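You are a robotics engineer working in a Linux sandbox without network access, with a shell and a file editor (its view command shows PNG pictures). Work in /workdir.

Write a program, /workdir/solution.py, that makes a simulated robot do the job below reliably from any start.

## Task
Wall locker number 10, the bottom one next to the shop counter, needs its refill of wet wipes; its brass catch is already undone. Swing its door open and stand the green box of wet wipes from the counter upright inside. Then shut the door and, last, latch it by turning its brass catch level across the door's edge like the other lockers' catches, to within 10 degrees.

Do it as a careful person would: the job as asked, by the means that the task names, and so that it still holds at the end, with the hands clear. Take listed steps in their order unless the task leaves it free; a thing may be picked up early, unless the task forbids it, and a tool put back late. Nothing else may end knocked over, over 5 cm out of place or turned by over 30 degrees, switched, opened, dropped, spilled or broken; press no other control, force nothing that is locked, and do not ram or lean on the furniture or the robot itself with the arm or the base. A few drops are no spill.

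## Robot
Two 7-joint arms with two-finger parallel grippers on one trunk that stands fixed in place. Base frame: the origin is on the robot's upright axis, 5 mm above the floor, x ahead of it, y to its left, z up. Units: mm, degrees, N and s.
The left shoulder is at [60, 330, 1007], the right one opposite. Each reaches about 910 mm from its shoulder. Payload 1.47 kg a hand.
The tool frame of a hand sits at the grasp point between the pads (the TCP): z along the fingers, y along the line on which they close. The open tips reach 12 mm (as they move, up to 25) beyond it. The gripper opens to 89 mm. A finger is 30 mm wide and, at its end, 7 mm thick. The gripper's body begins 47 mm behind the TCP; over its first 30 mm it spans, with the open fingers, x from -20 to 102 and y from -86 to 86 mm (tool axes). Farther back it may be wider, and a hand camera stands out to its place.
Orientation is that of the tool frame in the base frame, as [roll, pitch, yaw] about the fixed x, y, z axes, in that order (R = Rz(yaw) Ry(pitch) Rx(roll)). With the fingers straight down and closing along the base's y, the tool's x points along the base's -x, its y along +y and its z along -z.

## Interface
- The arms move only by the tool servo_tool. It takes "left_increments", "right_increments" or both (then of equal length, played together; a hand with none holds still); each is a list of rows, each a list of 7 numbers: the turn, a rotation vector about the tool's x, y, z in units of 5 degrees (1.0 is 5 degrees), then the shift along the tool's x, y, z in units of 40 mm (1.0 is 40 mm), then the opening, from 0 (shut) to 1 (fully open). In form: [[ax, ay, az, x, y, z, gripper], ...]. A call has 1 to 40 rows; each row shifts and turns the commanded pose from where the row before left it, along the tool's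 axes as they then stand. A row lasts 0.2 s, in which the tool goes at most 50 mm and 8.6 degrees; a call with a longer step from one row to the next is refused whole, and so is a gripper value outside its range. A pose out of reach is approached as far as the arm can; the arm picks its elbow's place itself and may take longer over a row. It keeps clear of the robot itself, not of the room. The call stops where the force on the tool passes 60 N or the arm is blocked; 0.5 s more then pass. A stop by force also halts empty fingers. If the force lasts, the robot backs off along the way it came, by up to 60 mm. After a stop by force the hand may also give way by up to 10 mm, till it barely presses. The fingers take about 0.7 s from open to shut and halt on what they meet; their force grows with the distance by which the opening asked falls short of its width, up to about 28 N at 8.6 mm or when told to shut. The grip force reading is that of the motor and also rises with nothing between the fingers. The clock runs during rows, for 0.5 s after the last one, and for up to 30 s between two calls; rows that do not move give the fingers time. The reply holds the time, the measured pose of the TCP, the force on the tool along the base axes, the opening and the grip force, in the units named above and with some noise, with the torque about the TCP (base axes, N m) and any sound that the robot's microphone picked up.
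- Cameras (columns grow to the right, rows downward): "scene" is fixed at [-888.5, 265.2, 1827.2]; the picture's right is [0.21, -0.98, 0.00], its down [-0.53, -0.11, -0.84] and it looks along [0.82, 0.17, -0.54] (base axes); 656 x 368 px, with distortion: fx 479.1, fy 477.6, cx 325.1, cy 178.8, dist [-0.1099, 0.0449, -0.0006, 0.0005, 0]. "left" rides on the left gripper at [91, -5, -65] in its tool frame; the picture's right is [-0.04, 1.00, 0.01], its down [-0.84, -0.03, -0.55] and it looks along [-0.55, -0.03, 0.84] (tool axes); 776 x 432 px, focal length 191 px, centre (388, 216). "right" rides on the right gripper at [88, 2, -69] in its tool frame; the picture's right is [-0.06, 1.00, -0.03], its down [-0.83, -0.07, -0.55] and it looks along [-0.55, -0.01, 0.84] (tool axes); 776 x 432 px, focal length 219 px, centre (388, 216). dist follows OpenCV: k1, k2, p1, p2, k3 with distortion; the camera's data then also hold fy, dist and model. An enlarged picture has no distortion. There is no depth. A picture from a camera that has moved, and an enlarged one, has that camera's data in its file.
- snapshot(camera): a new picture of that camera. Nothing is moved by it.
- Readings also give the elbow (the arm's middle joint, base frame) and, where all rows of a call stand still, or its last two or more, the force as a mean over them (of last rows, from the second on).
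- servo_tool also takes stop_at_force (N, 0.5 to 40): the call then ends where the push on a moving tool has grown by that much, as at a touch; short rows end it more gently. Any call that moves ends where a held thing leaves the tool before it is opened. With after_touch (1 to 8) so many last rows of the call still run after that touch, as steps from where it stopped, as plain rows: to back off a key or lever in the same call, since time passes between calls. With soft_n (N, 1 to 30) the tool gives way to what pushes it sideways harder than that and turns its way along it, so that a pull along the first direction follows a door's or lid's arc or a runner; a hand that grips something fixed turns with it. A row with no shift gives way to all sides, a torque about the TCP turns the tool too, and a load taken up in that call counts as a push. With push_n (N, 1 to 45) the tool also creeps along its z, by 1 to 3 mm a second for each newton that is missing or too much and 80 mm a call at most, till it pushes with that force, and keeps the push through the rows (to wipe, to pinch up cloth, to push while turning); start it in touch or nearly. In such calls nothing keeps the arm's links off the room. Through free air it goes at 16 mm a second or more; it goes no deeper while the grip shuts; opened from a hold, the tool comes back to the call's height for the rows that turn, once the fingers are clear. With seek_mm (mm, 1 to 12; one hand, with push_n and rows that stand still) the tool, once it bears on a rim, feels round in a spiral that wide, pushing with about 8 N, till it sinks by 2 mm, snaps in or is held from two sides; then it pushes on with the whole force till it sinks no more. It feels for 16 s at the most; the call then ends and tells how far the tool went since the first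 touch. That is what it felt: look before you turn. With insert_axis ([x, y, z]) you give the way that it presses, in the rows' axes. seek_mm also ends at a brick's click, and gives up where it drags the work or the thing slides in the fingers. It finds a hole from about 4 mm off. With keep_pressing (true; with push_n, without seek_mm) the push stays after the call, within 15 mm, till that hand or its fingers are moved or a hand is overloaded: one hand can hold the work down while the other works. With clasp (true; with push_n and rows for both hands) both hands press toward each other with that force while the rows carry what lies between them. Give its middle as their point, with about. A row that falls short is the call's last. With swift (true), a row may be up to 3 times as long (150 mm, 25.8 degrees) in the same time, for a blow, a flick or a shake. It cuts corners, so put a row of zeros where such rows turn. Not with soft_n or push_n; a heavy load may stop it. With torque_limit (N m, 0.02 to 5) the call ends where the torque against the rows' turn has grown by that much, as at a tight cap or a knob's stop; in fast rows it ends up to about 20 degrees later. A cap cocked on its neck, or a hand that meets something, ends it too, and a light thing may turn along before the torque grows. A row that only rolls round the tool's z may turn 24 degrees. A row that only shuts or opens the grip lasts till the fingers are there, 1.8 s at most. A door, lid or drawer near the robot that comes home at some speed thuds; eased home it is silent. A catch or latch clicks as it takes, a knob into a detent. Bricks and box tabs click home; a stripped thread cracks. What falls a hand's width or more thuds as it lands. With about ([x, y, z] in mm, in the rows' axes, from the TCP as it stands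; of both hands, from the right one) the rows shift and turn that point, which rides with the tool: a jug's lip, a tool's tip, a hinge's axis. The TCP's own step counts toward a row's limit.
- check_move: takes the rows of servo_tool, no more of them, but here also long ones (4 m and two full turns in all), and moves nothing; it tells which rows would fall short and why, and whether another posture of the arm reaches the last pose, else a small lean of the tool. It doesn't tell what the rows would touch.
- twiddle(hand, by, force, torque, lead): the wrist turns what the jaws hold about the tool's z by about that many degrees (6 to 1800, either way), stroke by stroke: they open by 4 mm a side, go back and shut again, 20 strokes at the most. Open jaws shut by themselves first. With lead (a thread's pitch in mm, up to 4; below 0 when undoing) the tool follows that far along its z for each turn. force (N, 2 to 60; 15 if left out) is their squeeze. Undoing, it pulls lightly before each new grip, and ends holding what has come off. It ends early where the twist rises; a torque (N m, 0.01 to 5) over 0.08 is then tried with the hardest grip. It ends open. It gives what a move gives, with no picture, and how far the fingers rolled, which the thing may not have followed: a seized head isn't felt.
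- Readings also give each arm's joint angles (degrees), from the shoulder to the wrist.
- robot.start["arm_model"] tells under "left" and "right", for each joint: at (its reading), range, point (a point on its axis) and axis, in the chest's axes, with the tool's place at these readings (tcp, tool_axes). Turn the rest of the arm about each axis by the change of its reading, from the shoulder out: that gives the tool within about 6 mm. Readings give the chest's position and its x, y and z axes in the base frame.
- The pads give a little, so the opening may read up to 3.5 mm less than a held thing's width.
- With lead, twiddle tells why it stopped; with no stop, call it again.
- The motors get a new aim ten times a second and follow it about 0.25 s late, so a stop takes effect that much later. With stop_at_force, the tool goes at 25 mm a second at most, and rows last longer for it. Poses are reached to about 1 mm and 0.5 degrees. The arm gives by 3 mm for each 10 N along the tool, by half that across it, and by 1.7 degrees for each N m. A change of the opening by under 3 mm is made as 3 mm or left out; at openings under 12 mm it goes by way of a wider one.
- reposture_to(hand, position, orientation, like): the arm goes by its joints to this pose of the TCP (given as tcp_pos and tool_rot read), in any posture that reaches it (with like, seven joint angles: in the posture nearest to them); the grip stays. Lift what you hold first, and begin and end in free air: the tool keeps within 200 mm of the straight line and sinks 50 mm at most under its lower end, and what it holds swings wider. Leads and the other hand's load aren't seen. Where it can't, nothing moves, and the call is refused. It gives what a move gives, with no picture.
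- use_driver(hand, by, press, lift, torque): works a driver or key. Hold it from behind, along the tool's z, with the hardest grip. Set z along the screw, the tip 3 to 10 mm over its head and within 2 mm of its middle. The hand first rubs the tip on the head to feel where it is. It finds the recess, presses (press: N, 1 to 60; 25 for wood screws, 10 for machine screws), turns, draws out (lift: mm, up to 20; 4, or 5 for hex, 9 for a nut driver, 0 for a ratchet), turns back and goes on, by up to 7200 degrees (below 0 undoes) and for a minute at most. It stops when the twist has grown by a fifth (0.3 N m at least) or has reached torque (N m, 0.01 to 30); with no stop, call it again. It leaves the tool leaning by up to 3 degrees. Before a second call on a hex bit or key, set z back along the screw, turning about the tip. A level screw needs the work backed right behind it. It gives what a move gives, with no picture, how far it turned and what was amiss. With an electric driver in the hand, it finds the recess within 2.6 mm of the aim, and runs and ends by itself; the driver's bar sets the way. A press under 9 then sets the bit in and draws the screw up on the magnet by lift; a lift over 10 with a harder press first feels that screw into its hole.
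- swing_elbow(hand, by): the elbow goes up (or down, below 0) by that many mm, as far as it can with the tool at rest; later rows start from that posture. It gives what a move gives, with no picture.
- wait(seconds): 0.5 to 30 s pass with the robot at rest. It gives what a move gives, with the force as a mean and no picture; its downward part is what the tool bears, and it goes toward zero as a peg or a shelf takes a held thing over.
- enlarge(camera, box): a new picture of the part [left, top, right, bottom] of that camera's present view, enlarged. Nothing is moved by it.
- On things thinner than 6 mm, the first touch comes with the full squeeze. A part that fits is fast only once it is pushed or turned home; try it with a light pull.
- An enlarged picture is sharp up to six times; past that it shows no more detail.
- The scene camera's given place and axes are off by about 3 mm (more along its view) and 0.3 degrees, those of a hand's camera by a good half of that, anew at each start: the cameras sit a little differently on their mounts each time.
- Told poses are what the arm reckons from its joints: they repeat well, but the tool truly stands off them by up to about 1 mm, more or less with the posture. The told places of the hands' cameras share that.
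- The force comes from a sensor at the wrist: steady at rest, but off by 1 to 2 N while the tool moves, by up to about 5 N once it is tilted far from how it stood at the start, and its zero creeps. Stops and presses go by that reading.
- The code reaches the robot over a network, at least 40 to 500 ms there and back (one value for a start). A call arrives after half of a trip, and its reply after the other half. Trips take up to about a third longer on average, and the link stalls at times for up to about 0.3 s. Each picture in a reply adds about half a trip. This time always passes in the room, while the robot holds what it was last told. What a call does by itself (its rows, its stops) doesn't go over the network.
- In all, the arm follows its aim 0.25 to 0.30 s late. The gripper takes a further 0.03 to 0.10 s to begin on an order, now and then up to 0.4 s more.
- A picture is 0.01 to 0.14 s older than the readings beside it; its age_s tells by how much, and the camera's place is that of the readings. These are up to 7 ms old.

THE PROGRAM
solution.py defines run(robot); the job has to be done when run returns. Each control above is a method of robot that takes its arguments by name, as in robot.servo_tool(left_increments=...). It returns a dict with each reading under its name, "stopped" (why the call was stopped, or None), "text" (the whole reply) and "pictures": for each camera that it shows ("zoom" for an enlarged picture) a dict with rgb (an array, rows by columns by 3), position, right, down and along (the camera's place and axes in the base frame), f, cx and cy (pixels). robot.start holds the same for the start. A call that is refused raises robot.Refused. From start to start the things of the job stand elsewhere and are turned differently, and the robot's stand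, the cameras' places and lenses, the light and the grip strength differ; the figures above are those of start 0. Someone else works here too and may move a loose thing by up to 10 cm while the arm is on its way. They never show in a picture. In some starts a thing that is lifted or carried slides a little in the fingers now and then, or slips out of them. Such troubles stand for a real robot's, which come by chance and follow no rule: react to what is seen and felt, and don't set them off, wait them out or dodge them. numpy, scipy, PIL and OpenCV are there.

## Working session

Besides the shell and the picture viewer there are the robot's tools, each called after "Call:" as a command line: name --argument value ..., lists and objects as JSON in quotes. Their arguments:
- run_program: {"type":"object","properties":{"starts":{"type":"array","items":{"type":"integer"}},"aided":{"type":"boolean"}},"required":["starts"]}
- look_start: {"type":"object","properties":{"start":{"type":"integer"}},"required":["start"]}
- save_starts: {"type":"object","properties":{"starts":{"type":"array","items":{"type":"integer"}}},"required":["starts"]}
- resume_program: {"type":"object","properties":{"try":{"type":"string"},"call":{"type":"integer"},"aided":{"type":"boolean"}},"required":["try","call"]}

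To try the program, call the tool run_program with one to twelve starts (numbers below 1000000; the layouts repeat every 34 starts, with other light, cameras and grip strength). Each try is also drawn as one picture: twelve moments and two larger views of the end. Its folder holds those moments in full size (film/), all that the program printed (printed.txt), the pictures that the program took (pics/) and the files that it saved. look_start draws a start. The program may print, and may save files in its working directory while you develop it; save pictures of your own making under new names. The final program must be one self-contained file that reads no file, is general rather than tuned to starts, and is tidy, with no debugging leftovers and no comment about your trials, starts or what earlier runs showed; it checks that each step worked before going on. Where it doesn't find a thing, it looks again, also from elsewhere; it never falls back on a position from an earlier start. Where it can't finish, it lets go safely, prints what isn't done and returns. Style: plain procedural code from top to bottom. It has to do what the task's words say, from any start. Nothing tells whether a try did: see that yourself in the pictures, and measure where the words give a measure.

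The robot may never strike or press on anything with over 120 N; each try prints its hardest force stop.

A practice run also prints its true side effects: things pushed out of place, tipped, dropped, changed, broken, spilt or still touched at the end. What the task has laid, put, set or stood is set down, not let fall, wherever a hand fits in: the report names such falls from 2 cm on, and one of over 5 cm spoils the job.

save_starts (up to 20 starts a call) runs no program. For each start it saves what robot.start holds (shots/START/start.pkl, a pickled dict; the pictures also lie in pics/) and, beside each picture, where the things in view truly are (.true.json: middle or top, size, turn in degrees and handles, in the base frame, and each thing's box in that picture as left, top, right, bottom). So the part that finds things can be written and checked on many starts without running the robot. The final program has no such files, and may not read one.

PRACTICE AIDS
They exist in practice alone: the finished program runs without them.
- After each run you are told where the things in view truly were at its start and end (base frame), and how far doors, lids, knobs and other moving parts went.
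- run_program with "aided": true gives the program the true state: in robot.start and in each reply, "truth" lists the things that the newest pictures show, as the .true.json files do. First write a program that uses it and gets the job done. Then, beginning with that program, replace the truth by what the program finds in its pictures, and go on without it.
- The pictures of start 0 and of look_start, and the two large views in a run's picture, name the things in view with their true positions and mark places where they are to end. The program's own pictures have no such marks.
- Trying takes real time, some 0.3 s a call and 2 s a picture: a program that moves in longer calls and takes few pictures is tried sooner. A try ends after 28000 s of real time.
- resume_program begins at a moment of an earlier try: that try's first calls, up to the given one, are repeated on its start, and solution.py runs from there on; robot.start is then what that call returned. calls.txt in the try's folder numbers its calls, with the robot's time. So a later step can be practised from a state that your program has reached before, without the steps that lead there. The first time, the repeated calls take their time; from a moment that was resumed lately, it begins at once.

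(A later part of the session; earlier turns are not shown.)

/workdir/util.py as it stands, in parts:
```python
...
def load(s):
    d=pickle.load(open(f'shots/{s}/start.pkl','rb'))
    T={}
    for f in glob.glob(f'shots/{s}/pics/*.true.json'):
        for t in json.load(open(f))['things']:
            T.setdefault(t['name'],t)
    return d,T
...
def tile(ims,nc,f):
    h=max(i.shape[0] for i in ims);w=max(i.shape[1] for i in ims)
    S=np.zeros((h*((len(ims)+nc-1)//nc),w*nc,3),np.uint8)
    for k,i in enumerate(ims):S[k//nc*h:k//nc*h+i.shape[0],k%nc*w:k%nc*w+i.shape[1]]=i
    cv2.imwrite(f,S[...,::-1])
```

```bash
cd /workdir && cat src/h_door.py src/i_main.py dev/aid.py dev/spy.py dev/wrap.py dev/lg.sh util.py
```

```text
# ---------------------------------------------------------------- door and catch

KNOB_OPENING, CATCH_OPENING = 50.0, 30.0


def free_hands(job):
    return [hand for hand in HANDS if hand != job.holder]


def door_path(job, goal, roll, first_tilt, last_tilt):
    """Come to the knob, swing the door to the goal and draw back. The knob pivots in the pads."""
    swing = [door_pose(job, angle) @ shift(*KNOB) @ LEVEL_TOOL @ turn("z", roll) @ turn("y", tilt)
             @ shift(z=-16) for angle, tilt in np.linspace((job.door, first_tilt),
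                                                           (goal, last_tilt), 9)]
    return [swing[0] @ shift(z=-60), swing[0] @ shift(z=-25), *swing,
            swing[-1] @ shift(z=-25), swing[-1] @ shift(z=-50)]


def door_stages(job, goal):
    angles = np.pad(np.linspace(job.door, goal, 9), 2, "edge")
    return [(obstacles(job, door=angle, box=not job.holder), hand_balls(KNOB_OPENING))
            for angle in angles]


def plan_swing(job, goal):
    styles = list(itertools.product(range(0, 360, 30), *[(-25, 0, 25, 50)] * 2))
    options = [(door_path(job, goal, roll, first, last),
                0.4 * abs(last - first) + 0.1 * (abs(first) + abs(last)))
               for roll, first, last in styles]
    strokes = [s for hand in free_hands(job)
               for s in plan_strokes(job, hand, options, door_stages(job, goal))]
    for stroke in strokes:
        stroke.style = styles[stroke.option]
    return strokes


def swing_door(job, goal, strokes):
    stroke = line_up(job, strokes, "the door's knob", KNOB_OPENING)
    hand = stroke.hand
    sight_locker(job, hand)
    path = door_path(job, goal, *stroke.style)
    if (np.linalg.norm((path[2] - stroke.poses[2])[:3, 3]) > 25
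            or not can_follow(job, hand, path, door_stages(job, goal))):
        return
    if not glide(job, hand, path[:3], stop_at_force=8) and 15 < set_grip(job, hand, 0) < 28:
        stopped = glide(job, hand, path[3:10], speed=50) or glide(job, hand, path[10:11], speed=20)
        if goal == 0 and not stopped:
            glide(job, hand, [shift(*6 * job.site[:3, 0]) @ path[10]], speed=5, stop_at_force=8)
        job.door = goal
    set_grip(job, hand, KNOB_OPENING)
    glide(job, hand, [tool_of(job, hand) @ shift(z=-50)], speed=60)
    sight_locker(job, hand)


def catch_path(job, flip, tilt):
    """Come to the catch, turn it level and draw back.

    The jaws take its fin. A stiff catch they take by the bar, which gives more leverage.
    """
    grasp = LEVEL_TOOL @ turn("z", flip) @ turn("y", tilt)
    if job.stiff_catch:
        tips = moved(grasp, [(x, 0, tip_reach(0)) for x in (-15, 15)])
        foremost = tips[np.argmax(tips[:, 0])] - (0, 0, 32) if tilt else tips.mean(0) - (0, 0, 22)
        grasp = shift(-1) @ shift(*-foremost) @ grasp
    else:
        grasp = shift(-16) @ grasp @ shift(z=-19)
    twist = [job.site @ shift(*CATCH) @ turn("x", angle - 90) @ grasp
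             for angle in np.linspace(job.catch, -1, 7)]
    return [twist[0] @ shift(z=-55), *twist, twist[-1] @ shift(z=-55)]


def reach_catch(job, hand, path):
    """Bring the open jaws round the catch. Returns the rest of the path, or None if that fails."""
    if not job.stiff_catch:
        return None if glide(job, hand, path[:2], stop_at_force=8) else path[2:-1]
    inward = job.site[:3, 0]
    if (glide(job, hand, [path[0], shift(*-5 * inward) @ path[1]], stop_at_force=8)
            or not glide(job, hand, [shift(*6 * inward) @ path[1]], speed=4, stop_at_force=3)):
        return None
    depth = (tool_of(job, hand) - path[1])[:3, 3] @ inward - 1
    glide(job, hand, [shift(*depth * inward) @ path[1]], speed=10)
    return [shift(*depth * inward) @ pose for pose in path[2:-1]]


def turn_catch(job):
    styles = list(itertools.product((0, 180), (-20, -10, 0, 10, 20, 40)))
    options = [(catch_path(job, flip, tilt), abs(tilt) * (2 if job.stiff_catch else 0.5))
               for flip, tilt in styles]
    stages = [(obstacles(job, catch=False), hand_balls(CATCH_OPENING))] * 9
    strokes = [s for hand in HANDS for s in plan_strokes(job, hand, options, stages, tries=80)]
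    stroke = line_up(job, strokes, "the catch", CATCH_OPENING)
    hand = stroke.hand
    sight_locker(job, hand)
    path = catch_path(job, *styles[stroke.option])
    if job.door > 1.5 or not can_follow(job, hand, path, stages):
        return
    twist = reach_catch(job, hand, path)
    if twist:
        thickness = set_grip(job, hand, 0)
        for pose in twist if 3 < thickness < 18 else ():
            if glide(job, hand, [pose], speed=50) or opening_of(job, hand) > thickness + 3.5:
                job.stiff_catch = True
                break
    set_grip(job, hand, CATCH_OPENING)
    glide(job, hand, [tool_of(job, hand) @ shift(z=-55)], speed=60)
    sight_locker(job, hand)


# ---------------------------------------------------------------- the job

def next_step(job):
    """Do what the state of the job calls for. False once nothing is left to do."""
    if job.stowed:
        if job.door > 1.5:
            swing_door(job, 0, plan_swing(job, 0))
        elif abs(job.catch) > 5:
            turn_catch(job)
        else:
            return False
    elif not job.holder:
        pick_up_box(job)
    elif job.door < DOOR_OPEN - 6:
        strokes = plan_swing(job, DOOR_OPEN)
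        if strokes:
            swing_door(job, DOOR_OPEN, strokes)
        else:
            hand_over(job)
    else:
        strokes = plan_placing(job, job.holder, np.linalg.inv(job.box))
        if strokes:
            place_box(job, strokes)
        else:
            hand_over(job)
    return True


def run(robot):
    job = SimpleNamespace(
        robot=robot, readings=dict(robot.start), random=np.random.default_rng(0),
        arms={hand: build_arm(robot.start, hand) for hand in HANDS},
        grip={hand: FULL_OPENING for hand in HANDS}, parking={},
        site=None, door=0.0, catch=90.0, box=None, box_size=None, holder=None, stowed=False,
        hold_force=LIGHT_GRIP, bearable=np.inf, stiff_catch=False)
    find_lockers(job)
    job.parking = {hand: plan_parking(job, hand) for hand in HANDS}
    for _ in range(24):
        try:
            if not next_step(job):
                print("Done")
                return
        except Slipped as trouble:
            print(trouble)
        except Trouble as trouble:
            print(trouble)
            break
    print("Not done")
def truth(job,key):
    for t in job.readings.get('truth',[]):
        if key in t['name']:return t
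def find_lockers(job):
    job.site=true_site(job.readings['truth']);JOB[0]=job;np.save('site.npy',job.site)
def find_box(job):
    for c in ('scene',*HANDS):
        note(job,job.robot.snapshot(camera=c));B=truth(job,'wipes')
        if B:
            job.box=shift(*B['centre'])@turn('z',B['yaw']);job.box_size=np.array(B['size']);print('BOX',B)
            if B['tilt']>5:raise Trouble('fallen')
            return
    raise Trouble('no box')
def sight_box(job,hand):
    note(job,job.robot.snapshot(camera=hand));B=truth(job,'wipes')
    if not B:return False
    old=box_pose(job);oy=np.degrees(np.arctan2(old[1,0],old[0,0]));dy=(B['yaw']-oy+90)%180-90
    print('SIGHT',B,'delta',B['centre']-old[:3,3],round(dy,1),'own tilt',np.degrees(np.arccos(min(1,old[2,2]))).round(1))
    new=shift(*B['centre'])@turn('z',dy)@shift(*-old[:3,3])@old
    if job.holder:
        up=shift(*B['centre'])@turn('z',oy+dy);g=np.linalg.inv(up)@tool_of(job,job.holder);c=[up@turn('y',sg*B['tilt']) for sg in (1,-1)]
        own=np.degrees(np.arccos(min(1,old[2,2])))
        if abs(own-B['tilt'])>2:new=c[int(g[0,3]>0)];print('TILTED',B['tilt'])
    job.box=np.linalg.inv(tool_of(job,job.holder))@new if job.holder else new
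    return True
def sight_locker(job,hand):
    note(job,job.robot.snapshot(camera=hand))
    t=truth(job,'ten door');job.door=t['now'] if t else job.door
    t=truth(job,'ten catch');job.catch=t['now'] if t else job.catch
def box_is_stowed(job,hand):
    sight_box(job,hand);print('STOWED',moved(np.linalg.inv(job.site),job.box[:3,3]));return True


# ======== development only ========
import pickle as _pk, time as _tm
np.set_printoptions(precision=1,suppress=True,linewidth=220)
def true_site(truth):
    T={t['name']:t for t in truth}
    o=np.array(T['locker ten door']['pivot']);P=[];Q=[]
    off={'ten':(0,0),'eleven':(1,0),'twelve':(2,0),'seven':(0,1),'eight':(1,1),'nine':(2,1),'four':(0,2),'five':(1,2)}
    for n,(i,j) in off.items():
        t=T.get(f'locker {n} door')
        if t and abs(t['now'])<.2:
            for k,l in (('pivot',(0,0)),('centre',(5.5,-133.))):
                P.append(t[k][:2]);Q.append((l[0],l[1]-290*i))
            P.append(t['handles'][0][:2]);Q.append((-20.6,-228.2-290*i))
        elif t: P.append(t['pivot'][:2]);Q.append((0,-290*i))
        t=T.get(f'locker {n} catch')
        if t: P.append(t['pivot'][:2]);Q.append((-0.7,-277.2-290*i))
    P=np.array(P);Q=np.array(Q);p=P-P.mean(0);q=Q-Q.mean(0)
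    S=turn('z',np.degrees(np.arctan2((q[:,0]*p[:,1]-q[:,1]*p[:,0]).sum(),(p*q).sum())))
    o[:2]=P.mean(0)-S[:2,:2]@Q.mean(0);S[:3,3]=o
    return S
JOB=[None]
class Spy:
    def __init__(s,robot):
        s.robot=robot;s.start=robot.start;s.Refused=robot.Refused;s.n=0;s.last={k:v for k,v in robot.start.items() if k!='pictures'}
        _pk.dump(dict(robot.start),open('c000.pkl','wb'))
    def __getattr__(s,name):
        def call(**k):
            s.n+=1
            try: r=getattr(s.robot,name)(**k)
            except s.Refused as e:
                print(f'  #{s.n} {name} REFUSED {e}',{a:np.array(b) for a,b in k.items() if 'incr' not in a});raise
            s.last.update({a:b for a,b in r.items() if a!='pictures'})
            job=JOB[0];S=np.linalg.inv(job.site) if job is not None and job.site is not None else np.eye(4)
            h=k.get('hand') or ('left' if 'left_increments' in k else 'right' if 'right_increments' in k else None)
            if r.get('pictures'):
                _pk.dump(dict(s.last,pictures=r['pictures'],args=k,state={a:getattr(job,a,None) for a in 'site door catch box box_size holder stowed'.split()}),open(f'c{s.n:03d}.pkl','wb'));print(f'  #{s.n} {name} {k}')
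            elif h and h+'_tcp_pos' in r:
                ex=[l for l in r['text'].split('\n') if not l.startswith(('left_','right_','t:','chest')) and 'joints allow' not in l]
                tr=' '.join(f"{t['name'][11:]}={t['now']}" for t in r.get('truth',[]) if ' ten ' in t['name'])
                q=np.array(r[h+'_joint angles'])
                dv=f"dev {np.abs(q-k['like']).max():.0f}" if 'like' in k else f"n{len(k.get(h+'_increments',[]))}"
                print(f"  #{s.n} {name[:5]} {h[0]} t{r['t']:.0f} {dv} p{moved(S,r[h+'_tcp_pos'])} F{S[:3,:3]@r[h+'_wrist_force']} T{(100*S[:3,:3]@r[h+'_torque']).round().astype(int)} w{r[h+'_gripper_width']}/{r[h+'_grip_force']} {tr}",*([r['stopped'].split(':')[-1].split(';')[0]] if r['stopped'] else []),*[e for e in ex if not e.startswith('stopped')])
            return r
        return call
def _trace(name):
    f=globals()[name]
    def g(job,*a,**k):
        print('>',name,*[x for x in a if isinstance(x,(str,int,float))]);t=_tm.process_time()
        r=f(job,*a,**k)
        if isinstance(r,SimpleNamespace): print('<',name,r.hand,r.option,(lambda s:(s[0].slant,round(np.degrees(np.arcsin(-s[0].tool[2,2]))),s[0].tool[:3,3].round().tolist(),s[1]) if s and hasattr(s[0],'slant') else s)(getattr(r,'style','')),round(r.cost))
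        elif r is False: print('<',name,'FALSE')
        return r
    globals()[name]=g
for _n in 'pick_up_box hand_over place_box swing_door turn_catch line_up travel approach_box can_follow grip_squarely'.split():_trace(_n)
_run=run
def run(robot):
    import sys,io
    out=sys.stdout;sys.stdout=buf=io.StringIO()
    try:_run(Spy(robot))
    finally:
        sys.stdout=out;open('log.txt','w').write(buf.getvalue())
        L=buf.getvalue().split('\n')
        print(' | '.join(l[:60] for l in L if l and not l.startswith(('  #','> travel','> line_up','> can_f','> approach','> grip','SIGHT','BOX'))))
# usage: lg.sh run pattern after
grep -A${3:-0} -E "$2" runs/$1/log.txt | sed -E 's/q\[[^]]*\] //; s/ +/ /g; s/door=0.0 catch=90.0//' | cut -c1-${4:-190}
import pickle, json, glob, numpy as np
def load(s):
    d=pickle.load(open(f'shots/{s}/start.pkl','rb'))
    T={}
    for f in glob.glob(f'shots/{s}/pics/*.true.json'):
        for t in json.load(open(f))['things']:
            T.setdefault(t['name'],t)
    return d,T
def frame(T):
    """locker frame: origin = door ten's hinge foot; X into wall, Y left"""
    D=T['locker ten door']; o=np.array(D['pivot'])
    P=[];Q=[]
    off={'ten':(0,0),'eleven':(1,0),'twelve':(2,0),'seven':(0,1),'eight':(1,1),'nine':(2,1),'four':(0,2),'five':(1,2)}
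    for n,(i,j) in off.items():
        t=T.get(f'locker {n} door')
        if t and abs(t['now'])<.2:
            for k,l in (('pivot',(0,0)),('centre',(5.7,-133.))):
                P.append(t[k][:2]);Q.append((l[0],l[1]-290*i))
            P.append(t['handles'][0][:2]);Q.append((-20.7,-228.5-290*i))
        t=T.get(f'locker {n} catch')
        if t: P.append(t['pivot'][:2]);Q.append((-0.5,-277.2-290*i))
    P=np.array(P);Q=np.array(Q);p=P-P.mean(0);q=Q-Q.mean(0)
    a=np.arctan2((q[:,0]*p[:,1]-q[:,1]*p[:,0]).sum(),(p*q).sum())
    R=np.array([[np.cos(a),-np.sin(a),0],[np.sin(a),np.cos(a),0],[0,0,1]])
    o[:2]=P.mean(0)-R[:2,:2]@Q.mean(0)
    return o,R,np.degrees(a)
import cv2
def project(c,P):
    d=P-c['position'];z=d@c['along'];zz=np.where(z>1,z,1);x=d@c['right']/zz;y=d@c['down']/zz
    if c.get('dist') is not None:
        k1,k2,p1,p2,k3=c['dist'];r=np.minimum(x*x+y*y,2.5);s=1+k1*r+k2*r*r+k3*r**3
        x,y=x*s+2*p1*x*y+p2*(r+2*x*x),y*s+p1*(r+2*y*y)+2*p2*x*y
    u=np.stack([c['cx']+c['f']*x,c['cy']+c.get('fy',c['f'])*y],-1)
    u[z<=1]=-1e4
    return u
def rect(c,o,R,org,eu,ev,W,H,s=1.,grid=50,off=-.5):
    u,v=np.meshgrid(np.arange(int(W*s))/s,np.arange(int(H*s))/s)
    org,eu,ev=map(lambda a:np.array(a,float),(org,eu,ev))
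    P=org+u[...,None]*eu+v[...,None]*ev
    m=(project(c,o+P@R.T)+off).astype(np.float32)
    im=cv2.remap(np.ascontiguousarray(c['rgb']),m[...,0],m[...,1],cv2.INTER_CUBIC)
    if grid:
        a=org@np.abs(eu);b=org@np.abs(ev)
        for g in range(0,int(W),grid):
            im[::4,int(g*s)]=(255,0,0);cv2.putText(im,'%d'%(a+g*eu.sum()),(int(g*s)+1,10),0,.33,(255,255,0))
        for g in range(0,int(H),grid):
            im[int(g*s),::4]=(255,0,0);cv2.putText(im,'%d'%(b+g*ev.sum()),(1,int(g*s)-1),0,.33,(255,255,0))
    return im
def tile(ims,nc,f):
    h=max(i.shape[0] for i in ims);w=max(i.shape[1] for i in ims)
    S=np.zeros((h*((len(ims)+nc-1)//nc),w*nc,3),np.uint8)
    for k,i in enumerate(ims):S[k//nc*h:k//nc*h+i.shape[0],k%nc*w:k%nc*w+i.shape[1]]=i
    cv2.imwrite(f,S[...,::-1])
```

```bash
cd /workdir && ls runs/018_start0 | head -50 && sed -E 's/q\[[^]]*\] //; s/ +/ /g; s/door=0.0 catch=90.0//' runs/018_start0/log.txt | cut -c1-170 | head -130
```

```text
c000.pkl
c001.pkl
c004.pkl
c006.pkl
c027.pkl
c040.pkl
c042.pkl
c078.pkl
c085.pkl
c086.pkl
c101.pkl
c103.pkl
c116.pkl
c118.pkl
c134.pkl
c136.pkl
c153.pkl
c155.pkl
c169.pkl
c171.pkl
c184.pkl
calls.txt
film
film.png
log.txt
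pics
printed.txt
site.npy
solution.py
> pick_up_box
 #1 snapshot {'camera': 'scene'}
BOX {'name': 'wet wipes box', 'centre': [-23.0, 852.0, 937.0], 'size': [124.0, 75.0, 124.0], 'yaw': 70.0, 'tilt': 0, 'foot_top_z': [875.0, 999.0]}
> line_up the box 89.0
> travel left
 #2 repos l t2 dev 1 p[-106.9 59.7 138.1] F[-0.2 -0.1 0.2] T[ 2 -3 0] w88.8/0.0 
 #3 repos l t4 dev 3 p[-155.7 188.6 15.8] F[-0.1 0.2 0.1] T[-4 0 1] w88.8/0.0 
> can_follow left
< line_up left 220 (0, 82, [-37.0, 0.0, 38.0], False) 7
> approach_box left
 #4 snapshot {'camera': 'left'}
SIGHT {'name': 'wet wipes box', 'centre': [-23.0, 852.0, 937.0], 'size': [124.0, 75.0, 124.0], 'yaw': 70.0, 'tilt': 0, 'foot_top_z': [875.0, 999.0]} delta [0. 0. 0.] 0.0 
> can_follow left
 #5 servo l t6 n1 p[-156.4 190.4 2.5] F[-0.1 -0. 0. ] T[ 0 -1 0] w88.8/0.0 
 #6 snapshot {'camera': 'left'}
SIGHT {'name': 'wet wipes box', 'centre': [-23.0, 852.0, 937.0], 'size': [124.0, 75.0, 124.0], 'yaw': 70.0, 'tilt': 0, 'foot_top_z': [875.0, 999.0]} delta [0. 0. 0.] 0.0 
> can_follow left
 #7 servo l t10 n4 p[-149.1 193.9 -56.7] F[-0.3 0.1 0. ] T[-3 -3 0] w88.8/0.0 
> grip_squarely left 0
 #8 servo l t11 n2 p[-149.1 193.9 -56.5] F[-0.2 0.2 0.1] T[-3 -2 0] w86.1/0.1 
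 #9 servo l t12 n2 p[-149.1 193.9 -56.5] F[-0.2 0.2 0.2] T[-4 -3 0] w82.8/0.1 
 #10 servo l t14 n2 p[-149.1 193.9 -56.5] F[-0.2 0.3 0.1] T[-4 -2 0] w79.9/0.1 
 #11 servo l t15 n2 p[-149.1 193.9 -56.5] F[-0.2 0.2 0.1] T[-3 -2 0] w76.9/0.1 
 #12 servo l t17 n2 p[-149. 194. -56.5] F[0.1 0.4 0.1] T[-2 -1 -1] w73.9/1.7 
 #13 servo l t18 n2 p[-149. 194. -56.4] F[-0.1 0.2 0.6] T[-6 0 0] w73.3/5.8 
 #14 servo l t19 n2 p[-149. 194. -56.3] F[-0.2 0.1 0.4] T[-1 0 0] w72.9/7.4 
 #15 servo l t20 n2 p[-149. 194. -56.3] F[-0.2 0.1 0.2] T[-3 -1 0] w72.9/7.9 
 #16 servo l t21 n2 p[-149. 194. -56.2] F[0.1 0.1 0.3] T[-1 7 1] w72.3/10.4 
 #17 servo l t22 n1 p[-149.1 193.2 -52.7] F[-0.3 -0. -5.5] T[-3 6 -2] w72.3/9.7 
 #18 servo l t23 n2 p[-148.9 193.2 -52.2] F[-0.1 0.2 -6.9] T[-15 21 0] w71.9/13.3 
 #19 servo l t24 n2 p[-148.5 193.1 -52.6] F[-0.2 0.1 -6.5] T[-13 19 0] w71.9/15.9 
 #20 servo l t26 n2 p[-148.5 193.3 -52.5] F[-0.1 0.1 -5.6] T[-6 13 -1] w71.6/17.1 
 #21 servo l t27 n2 p[-148.4 193.3 -52.6] F[-0.3 -0. -6.1] T[-8 16 1] w71.0/20.1 
 #22 servo l t28 n2 p[-148.4 193.3 -52.6] F[-0.2 0.1 -6.2] T[-8 16 0] w71.0/19.8 
 #23 servo l t29 n2 p[-148.4 193.3 -52.6] F[-0.2 0.1 -6.1] T[-10 16 1] w71.0/20.1 
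 #24 servo l t31 n2 p[-148. 193.2 -51.8] F[ 0.1 -0.2 -5.3] T[-3 16 1] w69.3/16.6 
 #25 servo l t32 n3 p[-149.8 193.5 -29.9] F[ 0.1 0.1 -6.9] T[-12 23 0] w69.3/16.9 
 #26 servo l t34 n5 p[-148.3 193.4 14.2] F[-0.2 0.1 -7. ] T[-13 20 -1] w69.3/17.0 
> hand_over
 #27 snapshot {'camera': 'left'}
SIGHT {'name': 'wet wipes box', 'centre': [-22.0, 852.0, 1006.0], 'size': [124.0, 75.0, 124.0], 'yaw': 70.0, 'tilt': 2, 'foot_top_z': [942.0, 1070.0]} delta [ 0.5 -0.4 -1
 #28 servo r t35 n2 p[-389.3 -630.2 239.2] F[0.2 0.1 0. ] T[ 0 1 -2] w88.8/0.0 
> travel right
 #29 repos r t38 dev 1 p[-601.1 -823. 302.2] F[-0.1 -0. 0. ] T[ 1 -1 -1] w88.8/0.0 
> travel left
 #30 repos l t39 dev 1 p[-139.4 90.4 -38.1] F[ 0. 0. -7.1] T[-4 28 0] w69.3/17.0 
 #31 repos l t40 dev 1 p[-147.7 -10.2 -95.3] F[-0.5 0.4 -6.7] T[ 3 25 1] w69.3/17.2 
 #32 repos l t42 dev 0 p[-125. -98. -119.3] F[-0. 0.3 -6.9] T[ 4 22 0] w69.3/17.2 
 #33 repos l t44 dev 0 p[-115.3 -165.3 -129.4] F[ 0. -0.1 -6.7] T[ 4 18 0] w69.3/17.0 
 #34 repos l t45 dev 1 p[ -83.2 -320.7 -57.7] F[-0.1 0.1 -7.1] T[14 12 0] w69.3/17.0 
 #35 repos l t47 dev 2 p[-141.3 -471.4 15.2] F[ 0.1 0.2 -7.1] T[19 1 -1] w69.3/16.9 
 #36 repos l t48 dev 1 p[-270.2 -570.8 88.3] F[-0.1 0.8 -7.2] T[ 12 -13 -1] w69.3/16.7 
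> travel right
 #37 repos r t50 dev 0 p[-497.7 -743.9 237.1] F[ 0.4 -0. 0. ] T[3 3 0] w88.8/0.1 
 #38 repos r t51 dev 0 p[-426.4 -689. 190.7] F[-0. 0.1 -0.2] T[ 3 -4 -3] w88.8/0.0 
 #39 repos r t52 dev 0 p[-384.4 -703.9 111.7] F[ 0.1 0.1 -0.4] T[ 5 -6 -3] w88.8/0.1 
> approach_box right
 #40 snapshot {'camera': 'right'}
SIGHT {'name': 'wet wipes box', 'centre': [370.0, 121.0, 1079.0], 'size': [124.0, 75.0, 124.0], 'yaw': -90.0, 'tilt': 2, 'foot_top_z': [1015.0, 1144.0]} delta [ 0.3 -0. -
> can_follow right
 #41 servo r t56 n4 p[-346.9 -660.4 91. ] F[-0.1 -0.2 -0.3] T[ 8 -8 -2] w88.8/0.1 
 #42 snapshot {'camera': 'right'}
SIGHT {'name': 'wet wipes box', 'centre': [370.0, 121.0, 1079.0], 'size': [124.0, 75.0, 124.0], 'yaw': -90.0, 'tilt': 2, 'foot_top_z': [1015.0, 1144.0]} delta [ 0.1 0. -0
> can_follow right
 #43 servo r t59 n4 p[-316.6 -624.4 72.1] F[ 0.2 -0.1 -0.3] T[ 5 -6 1] w88.8/0.0 
 #44 servo r t60 n2 p[-316.5 -624.5 71.7] F[ 0.1 -0.2 -0.4] T[ 7 -7 0] w86.1/0.1 
 #45 servo r t61 n2 p[-316.4 -624.6 71.7] F[ 0.1 -0.2 -0.2] T[ 5 -6 0] w82.8/0.0 
 #46 servo r t62 n2 p[-316.4 -624.6 71.6] F[ 0.1 -0.2 -0.2] T[ 5 -6 0] w79.9/0.1 
 #47 servo r t64 n2 p[-316.2 -624.6 72.6] F[ 0.1 -0.2 -0.1] T[ 5 -5 1] w76.9/0.1 
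 #48 servo r t65 n2 p[-316.1 -624.7 72.5] F[ 0.1 -0.3 -0.3] T[ 8 -7 2] w73.9/0.0 
 #49 servo r t66 n2 p[-316.1 -624.8 72.7] F[ 0.1 -0.2 -0.2] T[ 6 -5 2] w71.0/0.1 
 #50 servo r t67 n2 p[-316.2 -624.8 72.6] F[-0.8 -0.3 0. ] T[10 -2 9] w69.6/4.5 
 #51 servo r t68 n2 p[-316.3 -624.9 72.6] F[-0.8 -0.2 0. ] T[10 -3 6] w69.3/9.7 
 #52 servo r t69 n2 p[-316.4 -625. 72.6] F[-0.6 -0.1 -0.2] T[ 7 -4 1] w69.3/12.8 
 #53 servo r t70 n2 p[-316.3 -625.2 72.6] F[ 0.2 -0.4 0.3] T[25 4 -2] w69.3/15.8 
 #54 servo l t72 n2 p[-270. -570.9 88.5] F[-0.2 0.3 0. ] T[-3 -3 0] w88.8/0.1 
 #55 servo l t74 n7 p[-260.2 -559.1 196.9] F[-0.1 -0. -0.5] T[-1 -2 0] w88.8/0.0 
> swing_door 84.0
> line_up the door's knob 50.0
 #56 servo l t77 n2 p[-260.3 -560.1 196.7] F[-0.2 0.1 -0.5] T[-3 -2 -1] w49.5/0.0 
> travel left
 #57 repos l t78 dev 0 p[-185.3 -490.6 197.1] F[-0.1 0.1 -0.1] T[ 0 -3 1] w49.5/0.0 
 #58 repos l t79 dev 1 p[-137. -411.5 192.5] F[-0.1 0.3 -0.2] T[-6 -2 -1] w49.5/0.1 
 #59 repos l t81 dev 0 p[-113.8 -328.2 183.7] F[-0.3 0.3 -0.2] T[-4 -5 1] w49.5/0.0 
 #60 servo l t82 n5 p[-103.6 -313.2 156.6] F[ 0. -0.1 -0.1] T[ 0 -1 1] w49.5/0.1 
 #61 repos l t84 dev 2 p[-142.8 -449.8 143.6] F[-0. 0.1 -0.6] T[-8 -1 0] w49.5/0.0 
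 #62 servo l t86 n5 p[ -90.7 -359.9 131.1] F[ 0. 0.5 -0.7] T[-10 -1 -2] w50.2/0.1 
 #63 servo l t87 n5 p[ -84.9 -314.6 136.7] F[-0.1 0.1 -0.2] T[-3 -3 0] w50.2/0.1 
 #64 servo l t89 n5 p[ -69.5 -228. 107.8] F[-0.3 0.3 0.1] T[-4 1 -2] w49.5/0.1 
> can_follow left
< can_follow FALSE
> travel right
 #65 repos r t91 dev 0 p[-364.2 -613.6 190. ] F[-0. 0.1 -7. ] T[-12 8 -4] w69.3/16.5 
 #66 repos r t92 dev 2 p[-455.9 -701.6 238.8] F[ 0.4 0.3 -7.3] T[-4 12 0] w69.3/16.2 
 #67 repos r t94 dev 1 p[-601.4 -822.7 302.1] F[ 0.1 0.4 -7. ] T[5 5 0] w69.3/16.4 
> travel left
 #68 servo l t95 n5 p[ -80.2 -211. 79.7] F[-0.4 0.2 -0.2] T[-4 -5 1] w50.2/0.1 
 #69 servo l t97 n5 p[ -87.8 -207.7 82.7] F[-0.4 0.1 -0.2] T[-2 -4 1] w50.2/0.1 
 #70 servo l t99 n5 p[ -91. -207.1 90.3] F[-0.2 0.3 -0.2] T[-5 -2 -1] w49.5/0.2 
 #71 servo l t100 n5 p[ -92.9 -209. 99.2] F[-0.5 0.4 -0.3] T[-5 -6 -1] w49.5/0.0 
 #72 repos l t102 dev 2 p[ -89.6 -191.6 -30.4] F[-0.4 0.2 0.2] T[ 1 -1 1] w49.5/0.0 
 #73 servo l t104 n5 p[ -85.7 -187.8 58.3] F[-0.3 -0.1 -0.7] T[-6 -8 3] w49.5/0.0 
 #74 servo l t105 n5 p[ -88.5 -194. 95.1] F[-0.2 0.5 -0.3] T[-8 -3 -2] w49.5/0.0 
 #75 servo l t107 n5 p[ -88.9 -201.9 108. ] F[-0.3 0.4 0. ] T[-5 -1 0] w49.5/0.3 
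 #76 servo l t109 n5 p[ -87.9 -206.5 110.9] F[-0.5 0.2 -0.2] T[-3 -5 2] w49.5/0.0 
< travel FALSE
> travel left
 #77 servo l t110 n5 p[ -69.9 -199.1 99.3] F[-0.3 0.4 -0.2] T[-5 -5 -2] w49.5/0.0 
> can_follow left
< line_up left 95 (150, 50, 50) 50
 #78 snapshot {'camera': 'left'}
> can_follow left
 #79 servo l t114 n5 p[ -31.1 -221.9 61.5] F[-0.2 0.1 -0.1] T[-3 -3 3] w49.5/0.0 
 #80 servo l t116 n2 p[ -31.1 -222.2 61.4] F[-0.2 0.1 0.1] T[-11 -1 -1] w21.4/27.6 door=-0.0 catch=90.0
 #81 servo l t123 n35 p[-221.2 -33.5 61.3] F[ 1.5 -0.2 -0.3] T[ 1 -44 -10] w21.4/27.9 door=73.4 catch=90.0
 #82 servo l t126 n11 p[-223.6 7.7 61.4] F[ 3.3 -1. -0.2] T[-13 -21 -19] w21.4/27.3 door=84.0 catch=90.0
 #83 servo l t128 n2 p[-224.6 8.1 61.6] F[ 0. 0. -0.3] T[-4 1 -2] w50.2/0.0 door=84.0 catch=90.0
 #84 servo l t129 n5 p[-209.5 41.1 93.5] F[-0.2 0.3 -0.4] T[-6 -1 0] w50.2/0.0 door=84.0 catch=90.0
 #85 snapshot {'camera': 'left'}
> hand_over
 #86 snapshot {'camera': 'right'}
SIGHT {'name': 'wet wipes box', 'centre': [296.0, -258.0, 1295.0], 'size': [124.0, 75.0, 124.0], 'yaw': -38.0, 'tilt': 78, 'foot_top_z': [1221.0, 1368.0]} delta [ 3.2 -2.
TILTED 78
 #87 servo l t132 n2 p[-208.7 41.7 93.5] F[-0.1 -0. -0.6] T[-6 -1 0] w88.8/0.1 door=84.0 catch=90.0
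> travel left
 #88 repos l t134 dev 1 p[-200.3 46.8 253.2] F[-0.4 0.3 -0.2] T[-5 -5 0] w88.8/0.1 door=84.0 catch=90.0
 #89 repos l t135 dev 0 p[-162.2 -140.4 278.3] F[-0.2 0.3 -0.1] T[-4 0 0] w88.8/0.0 door=84.0 catch=90.0
 #90 repos l t137 dev 1 p[-251.4 -284.3 304.1] F[-0.1 -0.2 -0.2] T[ 3 0 -1] w88.8/0.0 door=84.0 catch=90.0
 #91 repos l t139 dev 0 p[-123.7 -398.1 286.7] F[-0.6 -0. -0.3] T[-1 -7 1] w88.8/0.0 door=84.0 catch=90.0
> travel right
```

```bash
cd /workdir && grep SIGHT runs/018_start0/log.txt | sed -E "s/'name.*'centre'//" | cut -c1-220; sed -E 's/q\[[^]]*\] //; s/ +/ /g' runs/018_start10/log.txt | grep -A70 -m1 "> turn_catch" | cut -c1-150
```

```text
SIGHT {: [-23.0, 852.0, 937.0], 'size': [124.0, 75.0, 124.0], 'yaw': 70.0, 'tilt': 0, 'foot_top_z': [875.0, 999.0]} delta [0. 0. 0.] 0.0 own tilt 0.0
SIGHT {: [-23.0, 852.0, 937.0], 'size': [124.0, 75.0, 124.0], 'yaw': 70.0, 'tilt': 0, 'foot_top_z': [875.0, 999.0]} delta [0. 0. 0.] 0.0 own tilt 0.0
SIGHT {: [-22.0, 852.0, 1006.0], 'size': [124.0, 75.0, 124.0], 'yaw': 70.0, 'tilt': 2, 'foot_top_z': [942.0, 1070.0]} delta [ 0.5 -0.4 -1.6] -0.1 own tilt 0.3
SIGHT {: [370.0, 121.0, 1079.0], 'size': [124.0, 75.0, 124.0], 'yaw': -90.0, 'tilt': 2, 'foot_top_z': [1015.0, 1144.0]} delta [ 0.3 -0.  -1. ] -0.0 own tilt 0.2
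SIGHT {: [370.0, 121.0, 1079.0], 'size': [124.0, 75.0, 124.0], 'yaw': -90.0, 'tilt': 2, 'foot_top_z': [1015.0, 1144.0]} delta [ 0.1  0.  -0. ] 0.0 own tilt 0.2
SIGHT {: [296.0, -258.0, 1295.0], 'size': [124.0, 75.0, 124.0], 'yaw': -38.0, 'tilt': 78, 'foot_top_z': [1221.0, 1368.0]} delta [ 3.2 -2.3  2.2] -1.6 own tilt 70.2
SIGHT {: [280.0, 120.0, 1220.0], 'size': [124.0, 75.0, 124.0], 'yaw': -90.0, 'tilt': 156, 'foot_top_z': [1137.0, 1303.0]} delta [-0.2  0.2 -0.1] -0.1 own tilt 0.2
SIGHT {: [280.0, 120.0, 1220.0], 'size': [124.0, 75.0, 124.0], 'yaw': -90.0, 'tilt': 156, 'foot_top_z': [1137.0, 1303.0]} delta [-0.  -0.1  0. ] 0.0 own tilt 156.0
SIGHT {: [281.0, 120.0, 1221.0], 'size': [124.0, 75.0, 124.0], 'yaw': -91.0, 'tilt': 48, 'foot_top_z': [1132.0, 1309.0]} delta [ 1.  -0.2  0.6] -0.9 own tilt 0.3
SIGHT {: [281.0, 120.0, 1221.0], 'size': [124.0, 75.0, 124.0], 'yaw': -91.0, 'tilt': 48, 'foot_top_z': [1132.0, 1309.0]} delta [-0.1  0.1 -0.1] 0.0 own tilt 48.0
SIGHT {: [280.0, 118.0, 1221.0], 'size': [124.0, 75.0, 124.0], 'yaw': -123.0, 'tilt': 95, 'foot_top_z': [1153.0, 1288.0]} delta [ 0.4 -1.1  0.2] -2.7 own tilt 0.1
SIGHT {: [280.0, 118.0, 1221.0], 'size': [124.0, 75.0, 124.0], 'yaw': -123.0, 'tilt': 95, 'foot_top_z': [1153.0, 1288.0]} delta [-0.1 -0.   0. ] 0.1 own tilt 95.0
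SIGHT {: [280.0, 119.0, 1220.0], 'size': [124.0, 75.0, 124.0], 'yaw': -90.0, 'tilt': 169, 'foot_top_z': [1147.0, 1293.0]} delta [-0.1 -0.9  0.4] 0.2 own tilt 0.1
SIGHT {: [280.0, 119.0, 1220.0], 'size': [124.0, 75.0, 124.0], 'yaw': -90.0, 'tilt': 169, 'foot_top_z': [1147.0, 1293.0]} delta [ 0.1  0.  -0. ] -0.0 own tilt 169.0
SIGHT {: [280.0, 120.0, 1221.0], 'size': [124.0, 75.0, 124.0], 'yaw': -90.0, 'tilt': 22, 'foot_top_z': [1139.0, 1302.0]} delta [-0.1  0.1  1.1] 0.2 own tilt 0.1
SIGHT {: [280.0, 120.0, 1221.0], 'size': [124.0, 75.0, 124.0], 'yaw': -90.0, 'tilt': 22, 'foot_top_z': [1139.0, 1302.0]} delta [ 0.2  0.2 -0. ] -0.1 own tilt 22.0
> turn_catch
> line_up the catch 30.0
 #124 servo r t209 n2 p[ -63.7 -228.4 101.5] F[-0.3 0.2 -0.1] T[-1 -3 0] w30.0/0.0 door=-0.0 catch=90.0
> travel right
 #125 servo r t212 n10 p[-161. -88.1 112.9] F[-0.5 0.5 -0.3] T[-1 -5 -5] w30.0/0.0 door=-0.0 catch=90.0
 #126 servo r t214 n10 p[-315.8 -22.4 159.7] F[-0.2 -0. -0.3] T[ 5 -1 -3] w30.0/0.0 door=-0.0 catch=90.0
 #127 servo r t216 n5 p[-393.8 -7.3 220.9] F[-0.1 -0. -0.2] T[ 4 3 -2] w30.0/0.1 door=-0.0 catch=90.0
 #128 servo r t218 n5 p[-412.1 -10.5 301. ] F[-0.2 0.2 -0.3] T[ 4 4 -3] w30.0/0.1 door=-0.0 catch=90.0
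 #129 repos r t219 dev 1 p[-423.1 94.1 108.7] F[-0.3 0.3 0. ] T[ 0 0 -3] w30.0/0.1 door=-0.0 catch=90.0
 #130 servo r t221 n5 p[-388.4 106.3 202.3] F[-0.2 0.2 -0.2] T[ 3 2 -4] w30.0/0.2 door=-0.0 catch=90.0
 #131 repos r t222 dev 0 p[-408.3 111.6 60.9] F[-0.3 0.3 0.1] T[-3 -1 -3] w30.0/0.2 door=-0.0 catch=90.0
 #132 servo r t225 n10 p[-294.3 120.4 191.1] F[ 0.1 0.2 -0.1] T[2 4 0] w30.0/0.1 door=-0.0 catch=90.0
 #133 servo r t228 n10 p[-138.1 29.6 264.7] F[-0.7 0.1 -0.1] T[ 6 3 -8] w30.0/0.0 door=-0.0 catch=90.0
 #134 servo r t230 n5 p[-89.5 -19.9 285.6] F[-0.2 0.1 -0.2] T[ 6 3 -3] w30.0/0.2 door=-0.0 catch=90.0
 #135 repos r t232 dev 1 p[-402. 76.3 385.7] F[-0.3 -0. 0. ] T[ 0 8 -3] w30.0/0.0 door=-0.0 catch=90.0
 #136 servo r t236 n10 p[-199.8 -37.4 382.7] F[-0.3 -0. 0.1] T[1 7 0] w30.0/0.0 door=-0.0 catch=90.0
< travel FALSE
> travel left
 #137 repos l t237 dev 0 p[-897.5 -65. 219.6] F[ 0.5 -0.7 -0.2] T[8 5 9] w88.8/0.0 door=-0.0 catch=90.0
 #138 repos l t239 dev 1 p[-1030.7 -75.9 279. ] F[ 0. -0.4 -0.1] T[6 1 0] w88.8/0.1 door=-0.0 catch=90.0
> travel right
 #139 servo r t240 n5 p[-120.9 -146.3 343.3] F[-0.5 0.2 0. ] T[ 3 5 -1] w30.0/0.0 door=-0.0 catch=90.0
 #140 servo r t242 n5 p[ -83.4 -234. 266. ] F[-0.6 0.2 0.3] T[2 7 0] w30.0/0.1 door=-0.0 catch=90.0
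 #141 servo r t244 n5 p[ -87. -277.4 154.9] F[-0.4 0.1 0.3] T[1 3 0] w30.0/0.0 door=-0.0 catch=90.0
> can_follow right
< line_up right 0 59
 #142 snapshot {'camera': 'right'}
> can_follow right
 #143 servo r t247 n4 p[ -34.6 -277. 136.2] F[-0.1 0.4 0. ] T[ 1 0 -2] w30.0/0.1 door=-0.0 catch=90.0
 #144 servo r t248 n2 p[ -34.3 -278.1 136.2] F[-0.2 -2.2 0.3] T[-12 -2 -17] w13.9/28.0 door=-0.0 catch=90.0
 #145 servo r t250 n4 p[ -36. -276.3 136.2] F[-4.1 -4.7 0. ] T[ 68 -3 -36] w10.9/27.7 door=-0.0 catch=88.1
 #146 servo r t252 n5 p[ -36.3 -274.1 136. ] F[-8.5 -5.6 0.2] T[ 68 4 -35] w14.9/28.8 door=-0.0 catch=82.6
 #147 servo r t253 n4 p[ -36.2 -272.2 135.1] F[-14. -4.1 0.1] T[ 63 -15 -32] w18.8/28.1 door=-0.0 catch=79.5
 #148 servo r t255 n2 p[ -36.2 -272.1 135. ] F[-0.5 0.2 0. ] T[0 0 3] w30.4/0.0 door=-0.0 catch=79.4
 #149 servo r t256 n5 p[ -83.3 -257.4 147.6] F[-0.2 0.2 -0.1] T[ 1 -1 3] w30.4/0.1 door=-0.0 catch=79.4
 #150 snapshot {'camera': 'right'}
> turn_catch
> line_up the catch 30.0
> travel right
 #151 servo r t259 n5 p[ -83.9 -272.9 157.1] F[-0.7 0.1 0.1] T[1 1 4] w30.4/0.1 door=-0.0 catch=79.4
 #152 servo r t260 n5 p[ -81.8 -273.6 151.1] F[-0.3 -0.1 0. ] T[2 2 3] w30.4/0.0 door=-0.0 catch=79.4
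> can_follow right
< can_follow FALSE
> travel right
 #153 servo r t262 n5 p[ -82. -272.4 151.6] F[-0.5 0.2 0.2] T[2 6 2] w30.4/0.0 door=-0.0 catch=79.4
> can_follow right
< can_follow FALSE
> travel right
 #154 servo r t264 n5 p[ -81.2 -272.8 151.7] F[-0.4 0.2 -0.1] T[2 1 2] w30.4/0.1 door=-0.0 catch=79.4
> can_follow right
< can_follow FALSE
> travel right
 #155 servo r t266 n10 p[-119. -179.5 285.2] F[-0.5 0.2 -0.2] T[ 4 4 -1] w30.4/0.0 door=-0.0 catch=79.4
 #156 servo r t269 n10 p[-207.4 -47.6 343.7] F[-0.2 -0. 0. ] T[2 6 0] w30.4/0.0 door=-0.0 catch=79.4
 #157 servo r t272 n10 p[-326.8 65.7 309.8] F[0.1 0. 0.1] T[2 6 1] w30.4/0.0 door=-0.0 catch=79.4
 #158 repos r t274 dev 3 p[-435.6 113.5 209.4] F[0. 0. 0.2] T[-2 3 0] w30.4/0.1 door=-0.0 catch=79.4
 #159 servo r t276 n10 p[-273.4 73.9 151.7] F[-0.3 -0. 0.1] T[ 2 4 -4] w30.4/0.0 door=-0.0 catch=79.4
 #160 servo r t279 n10 p[-128.3 -70.3 128.6] F[-0.2 0.2 -0.4] T[ 5 -1 -1] w30.4/0.0 door=-0.0 catch=79.4
 #161 servo r t282 n10 p[ -82.3 -273.8 151.2] F[-0.6 0.4 -0.2] T[ 1 0 -1] w30.4/0.0 door=-0.0 catch=79.4
> can_follow right
< line_up right 8 75
 #162 snapshot {'camera': 'right'}
> can_follow right
 #163 servo r t285 n4 p[ -31.9 -272.7 151.5] F[-0.5 -0. 0.1] T[1 3 2] w30.4/0.1 door=-0.0 catch=79.4
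 #164 servo r t288 n15 p[ -25.2 -272.7 151.4] F[-0.9 0.1 0.3] T[ 2 4 -1] w30.4/0.1 door=-0.0 catch=79.4 the force on the tool changed by as much as wa
 #165 servo r t289 n1 p[ -26.1 -272.9 152.2] F[-0.5 0.3 0. ] T[ 1 2 -1] w30.4/0.1 door=-0.0 catch=79.4
 #166 servo r t290 n2 p[ -26.1 -272.3 150.7] F[-0.4 2.8 0. ] T[ 8 40 0] w13.9/28.1 door=-0.0 catch=79.4
 #167 servo r t292 n4 p[ -25.9 -268.2 149.2] F[-1.2 3.8 0.1] T[87 49 9] w13.9/28.2 door=-0.0 catch=67.7
 #168 servo r t293 n4 p[ -26.1 -263.3 146.2] F[1.2 4.8 0. ] T[86 5 11] w14.5/27.7 door=-0.0 catch=53.1
 #169 servo r t294 n4 p[ -26. -259.4 142.9] F[-1.4 6.8 -0.3] T[ 95 -13 30] w14.9/27.4 door=-0.0 catch=40.4
 #170 servo r t296 n4 p[ -26.2 -256.9 139.2] F[ 1.6 9.1 -1. ] T[103 6 32] w15.5/28.3 door=-0.0 catch=28.3
```

```bash
cd /workdir && cat sheet.py; ls shots/0/pics; python -c "
from util import *
for a in (0,1):
    ims=[]
    for s in range(a*17,a*17+17):
        d,T=load(s);im=d['pictures']['scene']['rgb'].copy();cv2.putText(im,str(s),(5,25),0,.9,(255,0,0),2);ims.append(cv2.resize(im,None,fx=.75,fy=.75,interpolation=cv2.INTER_AREA))
    tile(ims,4,f'pics/sc{a}.png')
"
```

```text
import sys
from PIL import Image
out=sys.argv[1];nc=int(sys.argv[2]);fs=sys.argv[3:]
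ims=[Image.open(f).convert('RGB') for f in fs]
w=max(i.size[0] for i in ims);h=max(i.size[1] for i in ims)
S=Image.new('RGB',(w*nc,h*((len(ims)+nc-1)//nc)))
for k,i in enumerate(ims):S.paste(i,(k%nc*w,k//nc*h))
if S.size[0]>1600:S=S.resize((1600,S.size[1]*1600//S.size[0]),Image.LANCZOS)
S.save(out)
000_left.json
000_left.png
000_left.true.json
000_right.json
000_right.png
000_right.true.json
000_scene.json
000_scene.png
000_scene.true.json
```

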